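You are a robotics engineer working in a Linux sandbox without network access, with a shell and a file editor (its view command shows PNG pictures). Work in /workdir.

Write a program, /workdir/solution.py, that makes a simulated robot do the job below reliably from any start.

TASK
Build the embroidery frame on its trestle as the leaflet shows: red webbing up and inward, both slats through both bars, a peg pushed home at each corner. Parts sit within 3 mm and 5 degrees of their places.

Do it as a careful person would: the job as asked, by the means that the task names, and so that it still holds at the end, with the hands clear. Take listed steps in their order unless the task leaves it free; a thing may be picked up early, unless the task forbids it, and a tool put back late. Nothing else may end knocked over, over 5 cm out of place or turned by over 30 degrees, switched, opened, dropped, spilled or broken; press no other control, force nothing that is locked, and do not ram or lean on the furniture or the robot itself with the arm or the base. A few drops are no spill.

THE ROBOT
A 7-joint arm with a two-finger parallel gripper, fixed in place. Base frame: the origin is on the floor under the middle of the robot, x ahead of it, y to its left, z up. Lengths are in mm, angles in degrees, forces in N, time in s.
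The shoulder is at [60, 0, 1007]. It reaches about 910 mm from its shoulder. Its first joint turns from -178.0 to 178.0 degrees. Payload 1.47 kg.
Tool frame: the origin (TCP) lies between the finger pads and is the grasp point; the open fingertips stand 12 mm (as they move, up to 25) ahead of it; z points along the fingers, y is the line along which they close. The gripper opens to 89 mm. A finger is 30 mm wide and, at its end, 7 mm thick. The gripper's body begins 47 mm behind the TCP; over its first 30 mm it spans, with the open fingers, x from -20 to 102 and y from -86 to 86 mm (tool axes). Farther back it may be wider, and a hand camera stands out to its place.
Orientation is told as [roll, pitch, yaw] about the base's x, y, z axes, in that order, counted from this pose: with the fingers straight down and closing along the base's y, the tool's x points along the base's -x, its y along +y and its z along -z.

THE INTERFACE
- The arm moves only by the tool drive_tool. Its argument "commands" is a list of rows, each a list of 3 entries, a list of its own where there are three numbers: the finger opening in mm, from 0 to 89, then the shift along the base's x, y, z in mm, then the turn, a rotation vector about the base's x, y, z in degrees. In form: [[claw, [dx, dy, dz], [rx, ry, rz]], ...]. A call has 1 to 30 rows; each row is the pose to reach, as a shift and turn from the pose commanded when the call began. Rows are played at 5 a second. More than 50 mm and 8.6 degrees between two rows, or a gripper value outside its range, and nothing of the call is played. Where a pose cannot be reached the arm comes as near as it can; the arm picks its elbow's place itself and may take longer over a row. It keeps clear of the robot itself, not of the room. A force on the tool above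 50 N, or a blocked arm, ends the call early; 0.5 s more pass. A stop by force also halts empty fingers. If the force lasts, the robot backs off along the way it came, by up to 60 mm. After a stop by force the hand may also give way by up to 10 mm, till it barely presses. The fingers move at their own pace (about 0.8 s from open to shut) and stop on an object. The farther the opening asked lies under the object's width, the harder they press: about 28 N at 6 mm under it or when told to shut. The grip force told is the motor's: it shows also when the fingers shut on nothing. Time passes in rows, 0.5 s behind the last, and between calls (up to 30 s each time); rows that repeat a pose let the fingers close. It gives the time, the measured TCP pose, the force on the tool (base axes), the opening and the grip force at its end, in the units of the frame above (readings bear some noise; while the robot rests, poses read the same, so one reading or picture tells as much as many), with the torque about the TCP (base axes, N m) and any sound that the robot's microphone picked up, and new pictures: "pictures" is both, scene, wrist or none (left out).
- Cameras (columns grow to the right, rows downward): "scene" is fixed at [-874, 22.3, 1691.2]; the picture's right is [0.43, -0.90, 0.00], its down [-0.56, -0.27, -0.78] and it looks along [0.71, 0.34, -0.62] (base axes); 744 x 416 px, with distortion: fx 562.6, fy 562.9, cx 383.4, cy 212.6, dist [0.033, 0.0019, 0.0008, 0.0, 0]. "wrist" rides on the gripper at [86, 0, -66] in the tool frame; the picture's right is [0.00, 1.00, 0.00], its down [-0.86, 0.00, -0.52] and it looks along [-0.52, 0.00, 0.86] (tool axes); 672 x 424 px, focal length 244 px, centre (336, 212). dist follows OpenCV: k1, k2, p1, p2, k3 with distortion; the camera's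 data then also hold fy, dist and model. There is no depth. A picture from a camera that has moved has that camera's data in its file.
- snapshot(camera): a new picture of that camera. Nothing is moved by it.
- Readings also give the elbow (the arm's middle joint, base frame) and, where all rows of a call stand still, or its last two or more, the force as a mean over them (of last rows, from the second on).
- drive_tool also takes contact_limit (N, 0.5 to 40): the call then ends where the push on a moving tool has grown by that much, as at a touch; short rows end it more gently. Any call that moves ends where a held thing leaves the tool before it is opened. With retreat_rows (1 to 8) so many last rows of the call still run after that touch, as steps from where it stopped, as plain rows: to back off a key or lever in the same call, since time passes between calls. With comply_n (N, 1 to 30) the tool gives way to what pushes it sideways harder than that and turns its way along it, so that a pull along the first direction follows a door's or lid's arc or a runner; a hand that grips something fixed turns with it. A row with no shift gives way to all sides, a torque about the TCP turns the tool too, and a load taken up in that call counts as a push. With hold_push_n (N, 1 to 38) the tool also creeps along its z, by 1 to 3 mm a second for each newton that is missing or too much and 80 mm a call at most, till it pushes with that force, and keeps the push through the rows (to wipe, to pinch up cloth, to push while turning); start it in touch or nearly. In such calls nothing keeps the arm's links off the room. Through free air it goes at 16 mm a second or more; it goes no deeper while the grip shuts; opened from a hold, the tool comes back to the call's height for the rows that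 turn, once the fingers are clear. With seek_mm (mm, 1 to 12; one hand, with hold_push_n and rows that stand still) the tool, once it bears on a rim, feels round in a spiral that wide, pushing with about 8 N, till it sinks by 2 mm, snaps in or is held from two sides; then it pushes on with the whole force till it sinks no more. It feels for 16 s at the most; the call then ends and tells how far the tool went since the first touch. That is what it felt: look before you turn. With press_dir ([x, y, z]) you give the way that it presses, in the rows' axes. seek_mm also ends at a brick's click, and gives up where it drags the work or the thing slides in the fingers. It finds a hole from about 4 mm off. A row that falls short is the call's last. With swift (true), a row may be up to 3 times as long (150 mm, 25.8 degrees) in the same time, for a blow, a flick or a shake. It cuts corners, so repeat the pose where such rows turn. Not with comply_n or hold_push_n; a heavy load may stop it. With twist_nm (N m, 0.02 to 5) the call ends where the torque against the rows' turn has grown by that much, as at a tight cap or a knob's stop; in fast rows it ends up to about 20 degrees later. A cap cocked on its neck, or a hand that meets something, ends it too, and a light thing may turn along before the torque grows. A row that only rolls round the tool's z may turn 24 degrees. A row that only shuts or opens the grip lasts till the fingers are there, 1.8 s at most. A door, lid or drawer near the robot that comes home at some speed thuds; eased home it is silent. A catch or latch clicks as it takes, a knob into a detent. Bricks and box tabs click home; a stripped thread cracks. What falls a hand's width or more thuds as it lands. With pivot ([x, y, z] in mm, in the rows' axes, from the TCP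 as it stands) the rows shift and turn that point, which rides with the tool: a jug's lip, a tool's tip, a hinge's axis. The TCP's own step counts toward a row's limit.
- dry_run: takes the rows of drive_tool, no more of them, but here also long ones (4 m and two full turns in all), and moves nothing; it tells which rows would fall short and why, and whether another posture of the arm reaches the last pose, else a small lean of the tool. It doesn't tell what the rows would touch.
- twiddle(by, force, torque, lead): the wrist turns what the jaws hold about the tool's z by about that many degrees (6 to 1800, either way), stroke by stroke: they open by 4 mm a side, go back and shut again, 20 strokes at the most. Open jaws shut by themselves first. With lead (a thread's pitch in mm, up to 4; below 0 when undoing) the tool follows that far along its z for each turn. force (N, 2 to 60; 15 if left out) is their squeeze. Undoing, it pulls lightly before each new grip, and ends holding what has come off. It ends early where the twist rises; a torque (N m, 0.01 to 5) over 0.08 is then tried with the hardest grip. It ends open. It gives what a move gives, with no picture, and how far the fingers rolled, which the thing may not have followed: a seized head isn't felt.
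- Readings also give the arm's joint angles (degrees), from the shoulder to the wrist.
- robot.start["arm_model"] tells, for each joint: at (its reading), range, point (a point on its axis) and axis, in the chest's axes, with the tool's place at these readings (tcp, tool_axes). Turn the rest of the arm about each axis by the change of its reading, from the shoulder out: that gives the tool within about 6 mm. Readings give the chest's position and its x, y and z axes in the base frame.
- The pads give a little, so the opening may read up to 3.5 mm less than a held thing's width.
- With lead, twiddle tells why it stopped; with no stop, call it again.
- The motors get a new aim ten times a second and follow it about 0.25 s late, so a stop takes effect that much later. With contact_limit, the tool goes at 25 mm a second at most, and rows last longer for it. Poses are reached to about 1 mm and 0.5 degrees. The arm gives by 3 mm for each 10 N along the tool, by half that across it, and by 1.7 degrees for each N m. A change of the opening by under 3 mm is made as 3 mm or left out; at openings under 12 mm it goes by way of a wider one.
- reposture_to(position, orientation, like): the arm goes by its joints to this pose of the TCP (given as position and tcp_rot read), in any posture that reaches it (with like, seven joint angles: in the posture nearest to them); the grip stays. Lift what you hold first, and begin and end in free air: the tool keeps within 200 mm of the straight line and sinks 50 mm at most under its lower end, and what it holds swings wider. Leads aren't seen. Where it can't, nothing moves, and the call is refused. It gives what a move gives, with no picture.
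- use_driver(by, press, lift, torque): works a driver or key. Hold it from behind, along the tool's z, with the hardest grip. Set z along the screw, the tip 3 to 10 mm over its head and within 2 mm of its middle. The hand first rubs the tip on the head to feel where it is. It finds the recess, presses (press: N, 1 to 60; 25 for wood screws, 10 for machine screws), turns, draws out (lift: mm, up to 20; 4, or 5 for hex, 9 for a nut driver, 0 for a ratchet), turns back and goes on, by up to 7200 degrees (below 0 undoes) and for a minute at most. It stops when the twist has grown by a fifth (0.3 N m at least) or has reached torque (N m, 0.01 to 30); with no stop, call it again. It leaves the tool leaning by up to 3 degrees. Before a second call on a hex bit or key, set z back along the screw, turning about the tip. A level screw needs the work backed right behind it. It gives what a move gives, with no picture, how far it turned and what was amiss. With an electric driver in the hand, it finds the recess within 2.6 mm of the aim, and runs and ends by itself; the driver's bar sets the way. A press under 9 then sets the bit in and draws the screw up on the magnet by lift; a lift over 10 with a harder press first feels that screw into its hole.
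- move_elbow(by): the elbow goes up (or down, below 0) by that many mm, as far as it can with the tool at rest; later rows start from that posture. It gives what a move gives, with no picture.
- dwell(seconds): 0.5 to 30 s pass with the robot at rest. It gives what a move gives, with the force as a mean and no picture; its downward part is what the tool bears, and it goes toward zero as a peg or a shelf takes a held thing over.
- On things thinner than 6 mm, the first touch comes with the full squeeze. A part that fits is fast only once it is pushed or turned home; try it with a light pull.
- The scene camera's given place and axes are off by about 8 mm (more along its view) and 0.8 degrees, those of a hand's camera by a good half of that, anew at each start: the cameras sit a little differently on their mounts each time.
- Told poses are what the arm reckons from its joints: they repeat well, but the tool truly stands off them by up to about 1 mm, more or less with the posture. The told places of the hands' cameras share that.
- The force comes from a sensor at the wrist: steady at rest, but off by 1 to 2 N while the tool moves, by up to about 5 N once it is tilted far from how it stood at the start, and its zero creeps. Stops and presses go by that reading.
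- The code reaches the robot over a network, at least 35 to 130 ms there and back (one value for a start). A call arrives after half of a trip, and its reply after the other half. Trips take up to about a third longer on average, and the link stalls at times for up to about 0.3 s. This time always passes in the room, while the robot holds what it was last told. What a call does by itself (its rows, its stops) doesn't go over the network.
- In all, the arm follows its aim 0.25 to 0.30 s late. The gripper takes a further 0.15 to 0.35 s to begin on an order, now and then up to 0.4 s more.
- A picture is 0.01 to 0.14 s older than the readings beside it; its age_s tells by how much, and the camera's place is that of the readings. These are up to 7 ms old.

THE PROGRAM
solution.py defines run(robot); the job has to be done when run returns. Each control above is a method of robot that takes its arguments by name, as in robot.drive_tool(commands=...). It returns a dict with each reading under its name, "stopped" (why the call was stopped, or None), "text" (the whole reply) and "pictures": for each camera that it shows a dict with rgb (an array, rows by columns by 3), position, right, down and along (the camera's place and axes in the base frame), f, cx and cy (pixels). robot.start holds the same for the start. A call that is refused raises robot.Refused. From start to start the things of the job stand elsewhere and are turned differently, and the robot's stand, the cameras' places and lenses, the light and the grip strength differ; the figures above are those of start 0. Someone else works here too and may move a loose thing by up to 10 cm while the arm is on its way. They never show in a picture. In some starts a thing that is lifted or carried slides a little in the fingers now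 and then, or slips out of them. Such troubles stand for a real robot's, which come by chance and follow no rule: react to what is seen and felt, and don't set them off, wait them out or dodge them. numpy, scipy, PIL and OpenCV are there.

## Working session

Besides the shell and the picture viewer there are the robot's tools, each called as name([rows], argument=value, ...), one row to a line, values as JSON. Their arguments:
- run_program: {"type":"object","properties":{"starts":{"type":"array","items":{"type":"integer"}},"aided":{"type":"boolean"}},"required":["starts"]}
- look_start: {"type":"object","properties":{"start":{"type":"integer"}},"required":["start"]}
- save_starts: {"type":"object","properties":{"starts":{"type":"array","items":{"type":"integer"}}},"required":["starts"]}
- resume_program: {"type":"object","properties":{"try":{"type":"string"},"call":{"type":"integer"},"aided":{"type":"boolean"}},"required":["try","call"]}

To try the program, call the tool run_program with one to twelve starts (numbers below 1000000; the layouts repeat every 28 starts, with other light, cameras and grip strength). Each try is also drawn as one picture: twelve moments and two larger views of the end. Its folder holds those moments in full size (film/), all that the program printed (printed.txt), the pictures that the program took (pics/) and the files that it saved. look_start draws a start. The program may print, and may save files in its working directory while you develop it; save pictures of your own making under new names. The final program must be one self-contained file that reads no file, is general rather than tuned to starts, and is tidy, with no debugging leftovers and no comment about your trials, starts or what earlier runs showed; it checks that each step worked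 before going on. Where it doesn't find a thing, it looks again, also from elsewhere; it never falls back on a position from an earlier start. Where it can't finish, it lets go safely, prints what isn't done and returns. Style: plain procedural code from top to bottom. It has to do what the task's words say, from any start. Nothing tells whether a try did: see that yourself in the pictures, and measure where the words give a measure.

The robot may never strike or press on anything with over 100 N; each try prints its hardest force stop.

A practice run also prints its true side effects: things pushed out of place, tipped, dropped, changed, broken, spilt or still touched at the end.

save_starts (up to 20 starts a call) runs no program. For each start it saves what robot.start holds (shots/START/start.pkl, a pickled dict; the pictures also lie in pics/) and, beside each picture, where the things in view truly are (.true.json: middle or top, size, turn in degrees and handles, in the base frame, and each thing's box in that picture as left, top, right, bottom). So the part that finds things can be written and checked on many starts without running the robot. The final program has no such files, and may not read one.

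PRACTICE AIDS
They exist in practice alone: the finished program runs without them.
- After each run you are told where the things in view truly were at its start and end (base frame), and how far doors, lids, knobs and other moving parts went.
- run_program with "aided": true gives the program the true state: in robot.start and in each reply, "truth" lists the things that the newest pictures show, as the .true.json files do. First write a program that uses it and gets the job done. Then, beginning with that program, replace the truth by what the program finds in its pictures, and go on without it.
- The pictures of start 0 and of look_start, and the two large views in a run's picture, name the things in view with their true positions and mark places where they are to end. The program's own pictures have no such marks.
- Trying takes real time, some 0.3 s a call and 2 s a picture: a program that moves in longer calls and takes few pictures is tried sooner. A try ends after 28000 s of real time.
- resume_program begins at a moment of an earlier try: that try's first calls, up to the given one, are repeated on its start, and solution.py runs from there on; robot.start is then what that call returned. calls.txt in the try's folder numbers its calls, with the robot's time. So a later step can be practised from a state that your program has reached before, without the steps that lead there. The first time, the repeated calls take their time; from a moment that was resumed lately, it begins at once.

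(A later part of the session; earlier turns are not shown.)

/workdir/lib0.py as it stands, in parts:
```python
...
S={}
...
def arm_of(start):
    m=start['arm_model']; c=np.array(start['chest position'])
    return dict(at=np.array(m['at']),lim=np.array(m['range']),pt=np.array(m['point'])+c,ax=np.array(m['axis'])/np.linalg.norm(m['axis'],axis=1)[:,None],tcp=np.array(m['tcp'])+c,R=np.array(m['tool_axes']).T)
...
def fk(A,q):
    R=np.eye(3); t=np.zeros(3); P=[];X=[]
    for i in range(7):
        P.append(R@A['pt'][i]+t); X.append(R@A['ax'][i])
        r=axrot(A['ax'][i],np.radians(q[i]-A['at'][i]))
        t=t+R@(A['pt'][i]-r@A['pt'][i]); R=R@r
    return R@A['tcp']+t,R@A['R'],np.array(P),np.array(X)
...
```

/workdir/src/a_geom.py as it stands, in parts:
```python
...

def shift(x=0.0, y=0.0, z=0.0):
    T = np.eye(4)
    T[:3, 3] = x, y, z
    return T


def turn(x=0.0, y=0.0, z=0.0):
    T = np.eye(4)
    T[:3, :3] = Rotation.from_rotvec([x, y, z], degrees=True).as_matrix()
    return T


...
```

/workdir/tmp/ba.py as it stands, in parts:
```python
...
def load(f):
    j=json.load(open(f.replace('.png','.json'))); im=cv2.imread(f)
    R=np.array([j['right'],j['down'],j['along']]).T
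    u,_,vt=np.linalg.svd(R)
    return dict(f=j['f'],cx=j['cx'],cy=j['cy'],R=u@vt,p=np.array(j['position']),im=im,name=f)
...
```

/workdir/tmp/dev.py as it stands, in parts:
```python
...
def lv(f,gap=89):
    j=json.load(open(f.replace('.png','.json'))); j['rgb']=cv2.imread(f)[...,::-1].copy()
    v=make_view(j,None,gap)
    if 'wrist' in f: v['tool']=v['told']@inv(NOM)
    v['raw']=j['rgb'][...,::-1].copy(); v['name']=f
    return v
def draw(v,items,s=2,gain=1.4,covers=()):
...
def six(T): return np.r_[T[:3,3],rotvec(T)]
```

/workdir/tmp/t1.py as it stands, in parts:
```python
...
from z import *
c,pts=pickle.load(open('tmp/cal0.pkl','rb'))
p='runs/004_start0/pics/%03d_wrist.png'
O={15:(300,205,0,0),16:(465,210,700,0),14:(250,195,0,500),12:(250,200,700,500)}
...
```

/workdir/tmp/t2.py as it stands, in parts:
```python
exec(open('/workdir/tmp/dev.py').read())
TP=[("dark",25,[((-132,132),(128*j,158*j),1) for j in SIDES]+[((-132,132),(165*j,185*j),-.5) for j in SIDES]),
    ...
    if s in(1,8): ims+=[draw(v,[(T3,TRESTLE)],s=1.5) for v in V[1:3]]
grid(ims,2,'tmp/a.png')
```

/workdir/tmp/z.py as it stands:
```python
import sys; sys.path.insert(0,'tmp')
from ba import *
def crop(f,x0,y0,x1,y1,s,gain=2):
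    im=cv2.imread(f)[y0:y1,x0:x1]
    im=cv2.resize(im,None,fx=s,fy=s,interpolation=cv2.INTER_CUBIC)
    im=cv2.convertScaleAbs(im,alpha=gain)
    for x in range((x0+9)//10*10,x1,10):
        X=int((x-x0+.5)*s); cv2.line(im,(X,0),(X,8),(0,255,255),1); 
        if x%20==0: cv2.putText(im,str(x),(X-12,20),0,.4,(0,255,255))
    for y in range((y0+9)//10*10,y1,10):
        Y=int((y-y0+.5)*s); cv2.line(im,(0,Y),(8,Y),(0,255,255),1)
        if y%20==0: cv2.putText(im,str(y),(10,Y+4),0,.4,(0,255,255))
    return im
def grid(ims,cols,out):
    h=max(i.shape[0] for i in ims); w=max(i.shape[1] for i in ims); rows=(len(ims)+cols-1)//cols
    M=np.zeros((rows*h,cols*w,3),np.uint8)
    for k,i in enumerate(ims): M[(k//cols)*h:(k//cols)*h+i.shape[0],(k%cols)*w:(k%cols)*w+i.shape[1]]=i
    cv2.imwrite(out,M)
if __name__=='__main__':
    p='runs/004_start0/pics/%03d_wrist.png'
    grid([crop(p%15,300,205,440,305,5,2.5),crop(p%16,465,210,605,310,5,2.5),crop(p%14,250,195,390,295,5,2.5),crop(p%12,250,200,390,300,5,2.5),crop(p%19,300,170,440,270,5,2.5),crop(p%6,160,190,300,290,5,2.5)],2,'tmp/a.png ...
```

```bash
cd /workdir; ls runs | tail -3; cat runs/006_start0/log.txt | grep -v "^chest\|^elbow"
```

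```text
005_start8
005_start9
006_start0
settle [-0.0, 520.3, 949.8] [0.2, -0.1, -90.0] [-0.0, 520.2, 949.8] [0.2, -0.1, -90.0] [-0.0, 520.3, 949.8] [0.2, -0.1, -90.0] 0.02 3.8 5.0 6.1
settle [0.2, 520.1, 949.7] [0.1, -0.1, 180.0] [0.2, 520.2, 949.7] [0.1, -0.1, -179.9] [0.2, 520.2, 949.7] [0.1, -0.1, -179.9] 0.044 8.8 9.9 11.1
settle [-0.1, 520.2, 949.9] [0.2, -0.1, 0.0] [-0.2, 520.2, 949.9] [0.2, -0.1, -0.1] [-0.2, 520.2, 949.9] [0.2, -0.1, -0.1] 0.02 15.5 16.7 17.9
tip 89 88.8 [-0.0, 539.7, 764.0] [0.6, -0.2, 0.6] [-0.0, 539.7, 764.0] [0.3, -0.3, 0.4] [0.1, -0.1, 0.2] stopped in row 15: the force on the tool changed by as much as was asked; the commanded pose now lies on the row's line, as far along as the tool got
tip 75 74.8 [0.1, 540.0, 761.5] [0.6, 0.0, 0.8] [0.1, 540.2, 761.5] [0.3, 0.0, 0.6] [0.3, 0.0, -0.1] stopped in row 17: the force on the tool changed by as much as was asked; the commanded pose now lies on the row's line, as far along as the tool got
tip 60 60.0 [0.2, 540.3, 761.2] [0.4, 0.1, 0.6] [0.1, 540.5, 761.2] [0.3, 0.4, 0.4] [0.0, 0.1, -0.1] stopped in row 17: the force on the tool changed by as much as was asked; the commanded pose now lies on the row's line, as far along as the tool got
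tip 45 44.9 [0.1, 539.9, 763.5] [-0.1, 0.3, 0.1] [0.1, 540.0, 763.5] [0.2, 0.4, -0.1] [-0.1, 0.3, 0.0] stopped in row 15: the force on the tool changed by as much as was asked; the commanded pose now lies on the row's line, as far along as the tool got
tip 30 30.0 [-0.6, 539.5, 764.9] [0.1, -0.1, 0.9] [-0.6, 539.5, 764.9] [0.0, 0.0, 0.6] [-0.1, 0.3, 0.0] stopped in row 14: the force on the tool changed by as much as was asked; the commanded pose now lies on the row's line, as far along as the tool got
tip 15 14.8 [0.6, 540.4, 765.2] [0.2, 0.2, 1.0] [0.5, 540.5, 765.2] [0.2, 0.2, 0.6] [0.3, 0.4, -0.4] stopped in row 14: the force on the tool changed by as much as was asked; the commanded pose now lies on the row's line, as far along as the tool got
tip 0 0.0 [-0.6, 540.2, 764.4] [0.1, 0.0, 0.8] [-0.6, 540.3, 764.4] [0.2, 0.1, 0.6] [-0.1, 0.2, 0.4] stopped in row 15: the force on the tool changed by as much as was asked; the commanded pose now lies on the row's line, as far along as the tool got
clock: 75.7
position: [-0.6, 540.2, 764.4]
tcp_rot: [0.0, -0.1, -89.9]
ft_force: [0.1, 0.0, 0.8]
ft_torque: [-0.02, 0.0, 0.02]
finger_gap: 0.0
grasp_force: 22.7
joint angles: [93.0, 30.8, 3.6, 111.0, -2.9, 38.4, 8.3]
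joints allow a turn about the tool's z of: [190.0, -220.0]
stopped in row 15: the force on the tool changed by as much as was asked; the commanded pose now lies on the row's line, as far along as the tool got
small (0, 0, 0) (0, 0, 0) [ 0.   0.  -0.4] [-0.1 -0.   0. ] [0.3, 0.4, 0.2] 0.9
small (0.3, 0, 0) (0, 0, 0) [0.  0.  0.1] [0. 0. 0.] [0.2, 0.6, 0.3] 0.8
small (0.3, 0, 0) (0, 0, 0) [0. 0. 0.] [0. 0. 0.] [0.1, 0.4, 0.1] 0.8
small (-0.3, 0, 0) (0, 0, 0) [0. 0. 0.] [0. 0. 0.] [0.0, 0.3, 0.0] 0.8
small (-1, 0, 0) (0, 0, 0) [-1.2 -0.3 -0.2] [0.  0.  0.1] [0.0, 0.5, 0.5] 0.8
small (0, 0.5, 0) (0, 0, 0) [0.2 0.1 0.1] [-0.  -0.  -0.1] [-0.1, 0.2, 0.4] 0.8
small (0, -0.5, 0) (0, 0, 0) [-0.1 -0.1  0. ] [0. 0. 0.] [0.1, 0.7, 0.3] 0.8
small (0, 0, 0.5) (0, 0, 0) [ 0.1 -0.1  1.1] [0. 0. 0.] [-0.1, 0.5, 0.2] 0.8
small (0, 0, -0.5) (0, 0, 0) [-0.1  0.1 -1. ] [0. 0. 0.] [0.3, 0.8, 0.7] 0.8
small (0, 0, -2) (0, 0, 0) [ 0.2 -0.1 -2. ] [0. 0. 0.] [0.3, 0.6, 0.2] 0.9
small (0, 0, 2) (0, 0, 0) [-0.3 -0.1  2.2] [0. 0. 0.] [0.0, 0.2, 0.3] 0.8
small (0, 0, 0) (0.2, 0, 0) [ 0.   0.  -0.2] [0. 0. 0.] [0.2, 0.4, 0.3] 0.9
small (0, 0, 0) (-0.2, 0, 0) [0. 0. 0.] [0. 0. 0.] [0.0, 0.2, 0.3] 0.8
small (0, 0, 0) (0, 0.3, 0) [0. 0. 0.] [0. 0. 0.] [0.3, 0.3, 0.2] 0.9
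small (0, 0, 0) (0, 0, 0.2) [0. 0. 0.] [0. 0. 0.] [0.0, 0.1, 0.0] 0.8
small (0, 0, 0) (0, 0, -0.2) [0. 0. 0.] [0. 0. 0.] [0.0, 0.2, 0.1] 0.8
small (30, 0, 0) (0, 0, 0) [30.8  0.3  0.2] [0. 0. 0.] [0.1, 0.3, 0.6] 1.0
small (-30, 0, 0) (0, 0, 0) [-29.2   0.4  -0.2] [ 0.1  0.2 -0.3] [-0.1, 0.3, 0.6] 1.6
small (0, 30, 0) (0, 0, 0) [-1.  29.1 -0.3] [-0.1  0.   0.1] [0.1, 0.3, 0.4] 1.5
small (0, -30, 0) (0, 0, 0) [  0.1 -30.    0.4] [ 0.1 -0.   0. ] [0.1, -0.2, 0.2] 0.9
mast (-200, 480, 900) [119.  18.  -0. 105.   0.  57.  28.] 0.0 it found no way there; nothing moved
mast (-200, 480, 900) [106.  19.  14. 105.  -5.  57.  32.] 0.0 it found no way there; nothing moved
mast (-200, 480, 900) [ 97.  20.  24. 105.  -9.  57.  35.] 0.0 [ 96.  20.  25. 105. -10.  58.  35.] [22.1, 141.0, 1266.0] [-158.  418. 1148.] None 99.6
mast (-200, 480, 900) [ 84.  22.  39. 105. -16.  59.  39.] 0.0 [ 85.  22.  38. 104. -16.  59.  40.] [41.9, 153.1, 1262.2] [-152.  422. 1147.] None 100.7
mast (-200, 480, 900) [ 73.  27.  53. 104. -25.  61.  45.] 0.0 [ 74.  27.  52. 104. -25.  61.  45.] [66.1, 168.1, 1252.0] [-147.  427. 1147.] None 101.8
mast (-290, 480, 850) [126.  31.   0.  95.  -0.  55.  36.] 0.0 it found no way there; nothing moved
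mast (-290, 480, 850) [114.  31.  15.  95.  -9.  55.  42.] 0.0 [113.  32.  16.  95. -10.  55.  42.] [-30.0, 176.0, 1230.1] [-238.  425. 1097.] None 103.4
mast (-290, 480, 850) [107.  33.  24.  94. -15.  56.  46.] 0.0 [106.  33.  24.  95. -16.  56.  46.] [-16.1, 186.0, 1226.9] [-234.  428. 1096.] None 104.4
mast (-290, 480, 850) [ 96.  37.  38.  94. -25.  58.  52.] 0.0 [ 96.  36.  37.  94. -25.  58.  52.] [6.0, 202.8, 1218.0] [-230.  432. 1097.] None 105.5
mast (-290, 480, 850) [ 87.  43.  51.  93. -36.  62.  58.] 0.0 [ 86.  43.  52.  93. -37.  63.  58.] [34.0, 225.9, 1198.9] [-225.  440. 1097.] None 106.6
mast (-290, 560, 820) [122.  47.  -0.  73.   0.  60. -58.] 0.0 [120.  47.   2.  73.  -2.  60. -57.] [-68.1, 213.9, 1170.0] [-249.  497. 1066.] None 109.6
mast (-290, 560, 820) [113.  47.  14.  73. -12.  61. -52.] 0.0 [113.  48.  14.  73. -12.  61. -52.] [-48.8, 225.9, 1167.1] [-244.  501. 1067.] None 110.7
mast (-290, 560, 820) [107.  49.  23.  73. -20.  62. -48.] 0.0 [106.  49.  24.  73. -21.  62. -47.] [-32.1, 236.9, 1162.0] [-240.  504. 1067.] None 111.7
mast (-290, 560, 820) [ 99.  53.  37.  72. -32.  65. -42.] 0.0 [ 99.  53.  37.  72. -32.  65. -42.] [-12.0, 251.1, 1151.0] [-234.  509. 1067.] None 112.7
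mast (-290, 560, 820) [ 92.  58.  50.  71. -44.  70. -37.] 0.0 [ 93.  58.  48.  71. -42.  69. -38.] [6.1, 263.0, 1135.2] [-231.  514. 1067.] None 113.8
mast (-300, 380, 820) [133.  21.   1. 115.  -0.  44. -46.] 0.0 it found no way there; nothing moved
mast (-300, 380, 820) [119.  22.  15. 115.  -8.  44. -41.] 0.0 it found no way there; nothing moved
mast (-300, 380, 820) [110.  23.  25. 115. -14.  45. -37.] 0.0 it found no way there; nothing moved
mast (-300, 380, 820) [ 98.  27.  39. 114. -23.  47. -31.] 0.0 it found no way there; nothing moved
mast (-300, 380, 820) [ 86.  32.  52. 113. -33.  50. -24.] 0.0 [ 86.  32.  52. 114. -33.  50. -24.] [30.9, 185.9, 1238.1] [-229.  348. 1067.] None 115.8
mast (-330, 430, 900) [132.  25.   0.  96.  -0.  60.  12.] 0.0 it found no way there; nothing moved
mast (-330, 430, 900) [120.  25.  15.  95.  -7.  60.  17.] 0.0 it found no way there; nothing moved
mast (-330, 430, 900) [112.  27.  25.  95. -12.  61.  20.] 0.0 it found no way there; nothing moved
mast (-330, 430, 900) [101.  30.  39.  95. -21.  63.  25.] 0.0 [100.  30.  39.  95. -21.  63.  25.] [-5.0, 173.1, 1239.9] [-267.  388. 1147.] None 117.8
mast (-330, 430, 900) [ 91.  35.  52.  94. -30.  66.  31.] 0.0 [ 92.  35.  51.  94. -29.  65.  30.] [14.0, 194.2, 1227.9] [-263.  393. 1146.] None 118.8
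clock: 123.9
position: [199.9, 682.4, 950.1]
tcp_rot: [0.2, 0.0, -89.9]
ft_force: [0.0, 0.4, 0.4]
ft_torque: [-0.04, 0.0, 0.01]
finger_gap: 88.8
grasp_force: 0.1
joint angles: [77.6, 62.7, 4.3, 23.2, -4.0, 94.1, -10.9]
out of reach, approached as far as the arm can: row 5 (row 5: the arm is stretched; short by 18.0 mm and 0.0 degrees)
joints allow a turn about the tool's z of: [190.0, -170.0]
[199.7, 582.7, 949.6]
```

```bash
cd /workdir
cat > tmp/t3.py <<'E'
exec(open('/workdir/tmp/dev.py').read())
c,pts=pickle.load(open('tmp/cal0.pkl','rb'))
M0=shift(*c[:3])@turn(*c[3:6]); S['mount']=M0
T0=shift(-.5,536.6,740.6)
fs=sorted(glob.glob('runs/006_start0/pics/*wrist.png'))[1:10]
for f in fs:
    v=lv(f); T,sh=fit([v],TRESTLE,T0,[10,10,.01,.01,.01,3],reach=4); print(f[-13:],six(T),round(sh,2),json.load(open(f[:-3]+'json'))['age_s'])
# mast data
import pickle
exec(open('lib0.py').read().replace('S={}','').replace('def shift','def _s'))
A=arm_of(pickle.load(open('shots/0/start.pkl','rb')))
import re
rows=[]
for l in open('runs/006_start0/log.txt'):
    if l.startswith('mast'):
        b=re.findall(r'\[([^\]]*)\]',l); ok='no way' not in l
        q=np.array(b[1 if ok else 0].split(),float); P=fk(A,q)[2]
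        pts=np.vstack([np.linspace(P[1],P[3],20),np.linspace(P[3],P[4],20)])
        rows.append((ok,pts))
for m in [(-105,150),(-100,140),(-110,130),(-100,130),(-120,140),(-100,120)]:
    d=[(round(np.hypot(*(p[:,:2]-m).T).min()),ok) for ok,p in rows]
    print(m,'refused',sorted(x for x,o in d if not o),'ok',sorted(x for x,o in d if o)[:7])
p='runs/004_start0/pics/%03d_wrist.png'
v=lv(p%3); v2=lv(p%28); v3=lv(p%23); v4=lv(p%38); v5=lv(p%36); v6=lv(p%37)
B,sh=fit([lv(p%k) for k in(3,28,33,15)],BAR,shift(182.5,530,754.5)@turn(z=4),[5,5,3,1,1,3]); print(six(B),sh)
L,sh=fit([v3,v],SLAT,shift(-204,506,756)@turn(z=67),[5,5,3,1,1,3]); print(six(L),sh)
G,sh=fit([v4,v5,v6],PEG,shift(430,416,748)@turn(z=-147)@turn(x=90)@shift(z=17),[5,5,5,5,5,.01],reach=10); print(six(G),sh)
grid([draw(v,[(T0,TRESTLE)],s=3)[150:950,550:1550],draw(v2,[(B,BAR)],s=3)[150:950,700:1300],draw(v3,[(L,SLAT)],s=3)[150:950,800:1500],draw(v4,[(G,PEG)],s=8,gain=2)[1500:2350,2600:3400]],2,'tmp/a.png')
E
python3 tmp/t3.py
```

```text
002_wrist.png [ -1.02 538.   740.6    0.    -0.     0.1 ] 0.64 0.02
004_wrist.png [ -1.07 538.22 740.6    0.    -0.     0.12] 0.63 0.026
007_wrist.png [ -0.99 538.33 740.6    0.    -0.     0.13] 0.64 0.032
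009_wrist.png [ -2.79 536.97 740.6   -0.     0.    -0.03] 0.67 0.044
011_wrist.png [ -2.75 536.95 740.6   -0.     0.     0.02] 0.66 0.037
014_wrist.png [ -2.76 536.94 740.6   -0.     0.     0.02] 0.67 0.02
016_wrist.png [  0.24 537.09 740.6    0.     0.     0.48] 0.47 0.02
019_wrist.png [ -0.96 538.72 740.6   -0.    -0.     0.09] 0.55 0.049
021_wrist.png [  0.27 537.09 740.6    0.     0.     0.39] 0.47 0.041
(-105, 150) refused [17, 22, 40, 41, 46, 52, 56, 72, 74, 89] ok [66, 74, 83, 83, 91, 101, 102]
(-100, 140) refused [20, 26, 43, 45, 48, 56, 61, 73, 80, 90] ok [67, 77, 83, 87, 94, 100, 104]
(-110, 130) refused [34, 40, 57, 59, 62, 70, 75, 86, 94, 104] ok [81, 91, 96, 101, 108, 113, 118]
(-100, 130) refused [27, 32, 50, 52, 53, 64, 68, 77, 88, 95] ok [72, 83, 87, 95, 99, 104, 110]
(-120, 140) refused [34, 40, 57, 59, 64, 69, 74, 90, 91, 107] ok [84, 92, 100, 101, 109, 119, 119]
(-100, 120) refused [34, 39, 57, 59, 59, 72, 75, 82, 96, 101] ok [77, 88, 92, 102, 103, 107, 115]
[181.66 530.32 754.24  -0.13  -0.8    3.53] 0.9214939024390244
[-204.34  507.15  755.9    -0.03   -0.06   66.77] 0.9951377633711507
[ 420.1   430.89  747.5    32.78 -108.85 -107.7 ] 0.879746835443038
```

View /workdir/tmp/a.png

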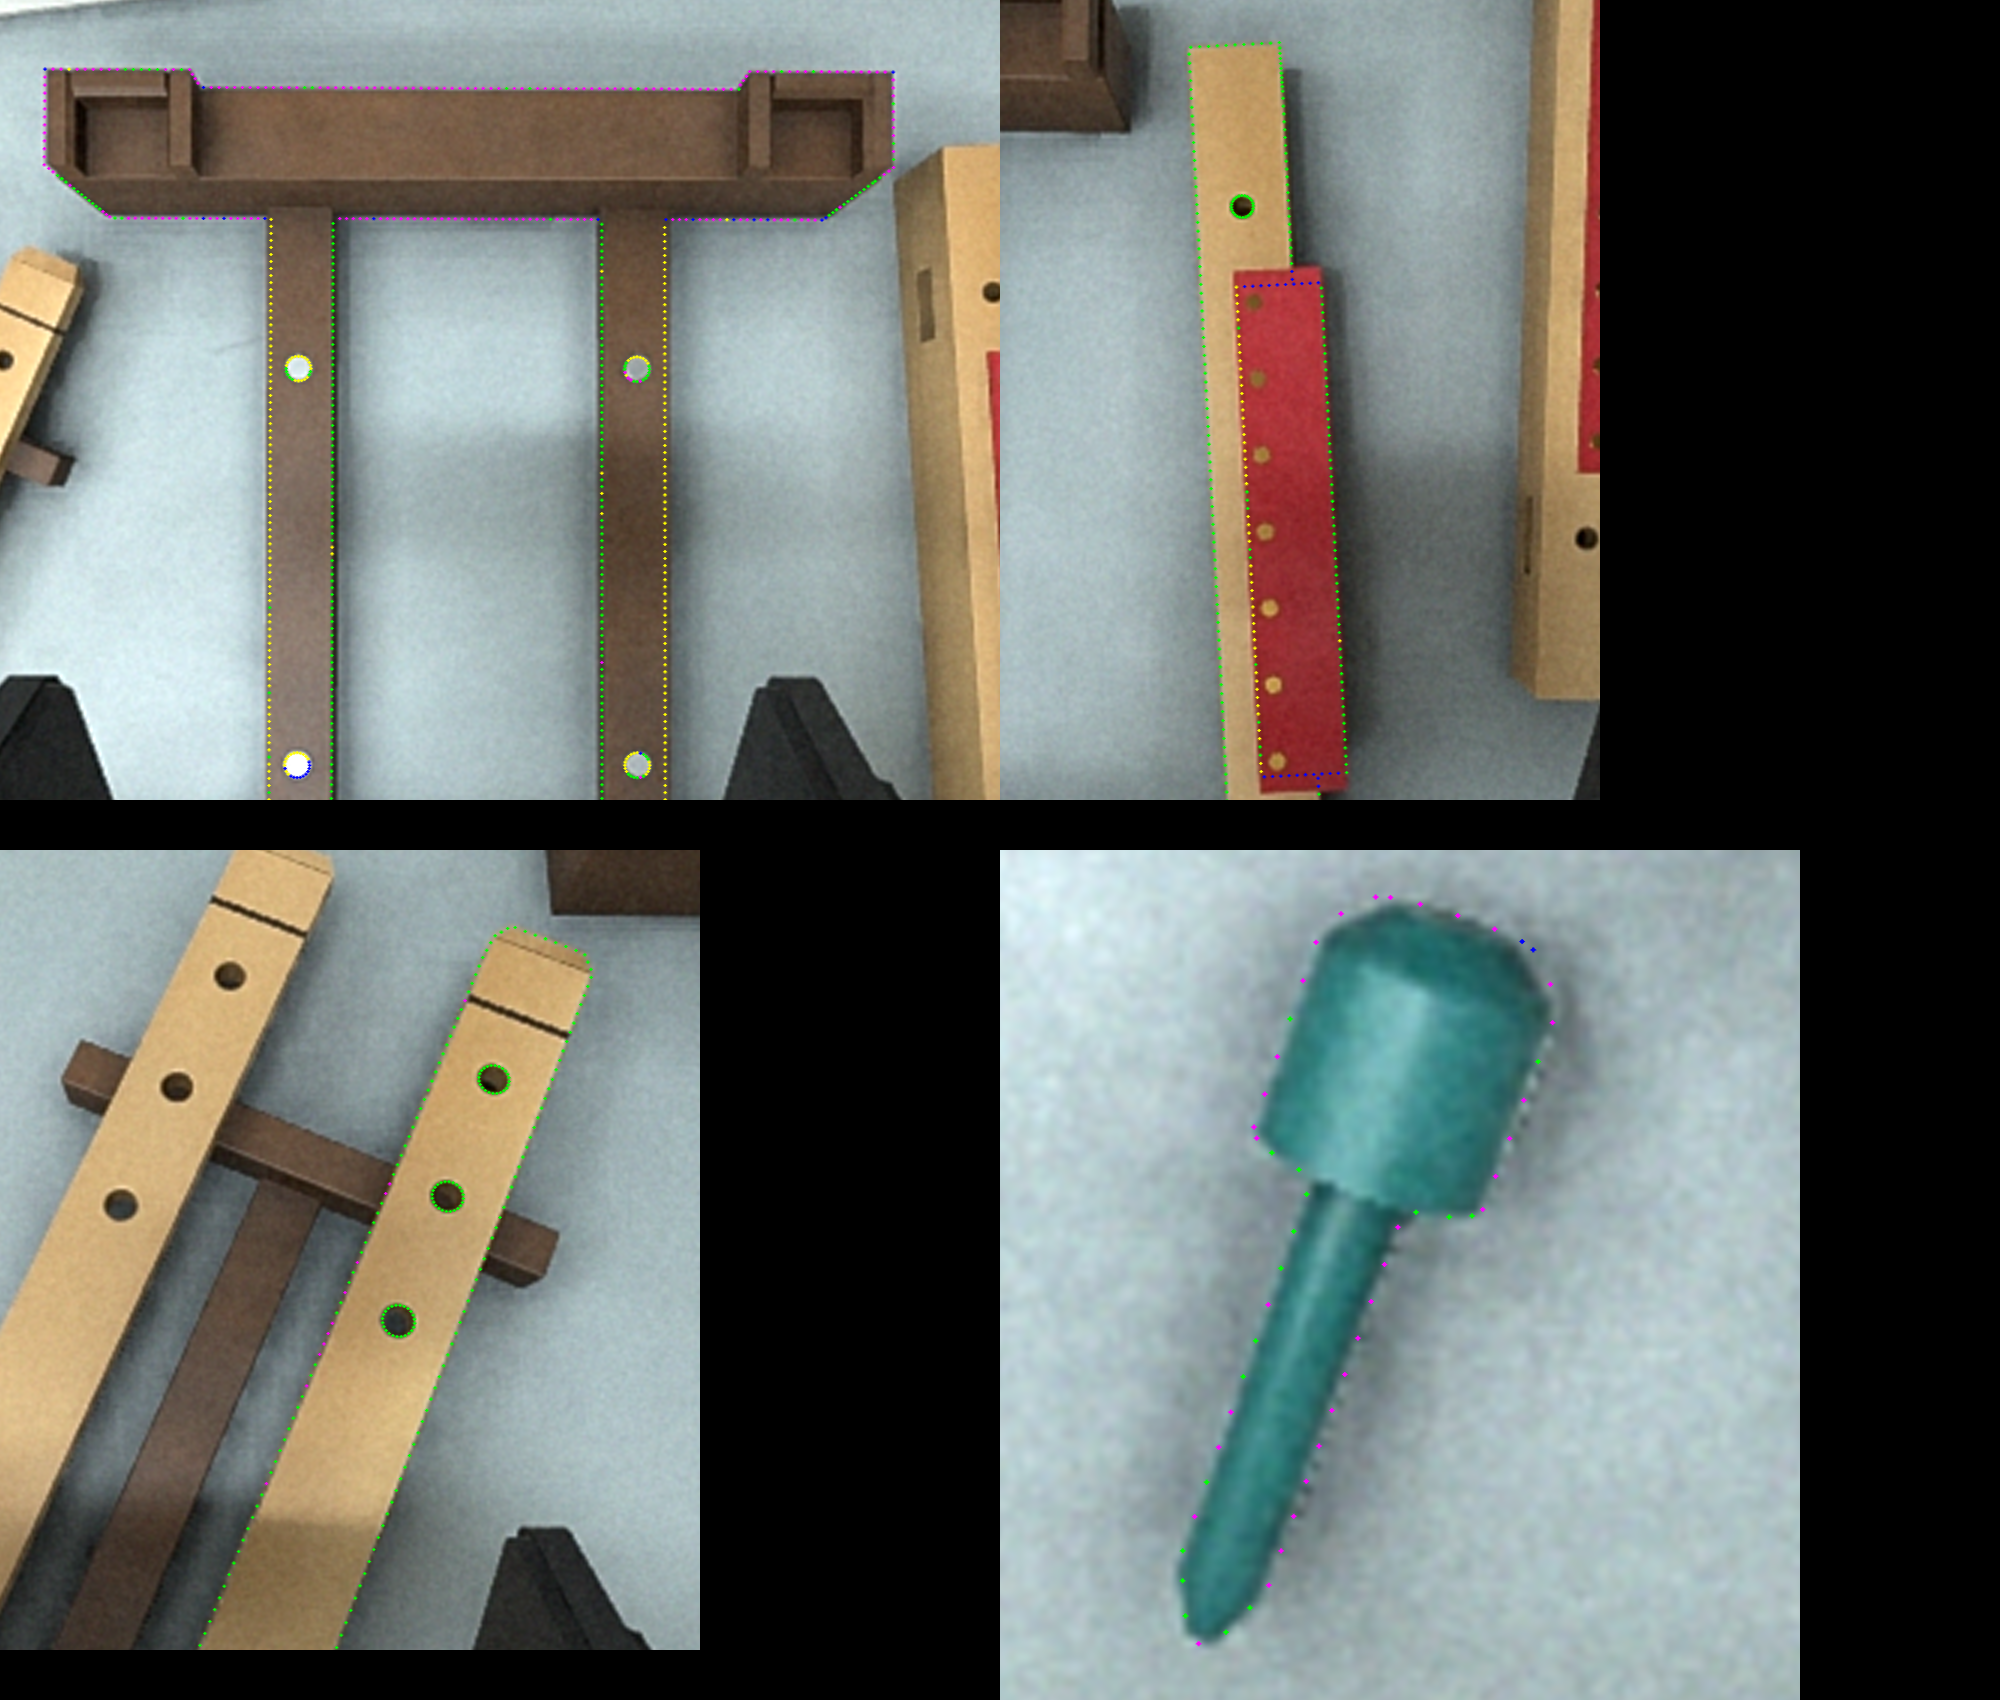

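```bash
cd /workdir; ls; wc -l src/* lib0.py tmp/*.py
```

```text
lib0.py
pics
runs
shots
solution.py
src
start0
tmp
  111 src/a_geom.py
  219 src/b_see.py
   55 lib0.py
   65 tmp/ba.py
   26 tmp/dev.py
   14 tmp/mont.py
   23 tmp/t1.py
   19 tmp/t2.py
   28 tmp/t3.py
   21 tmp/z.py
  581 total
```

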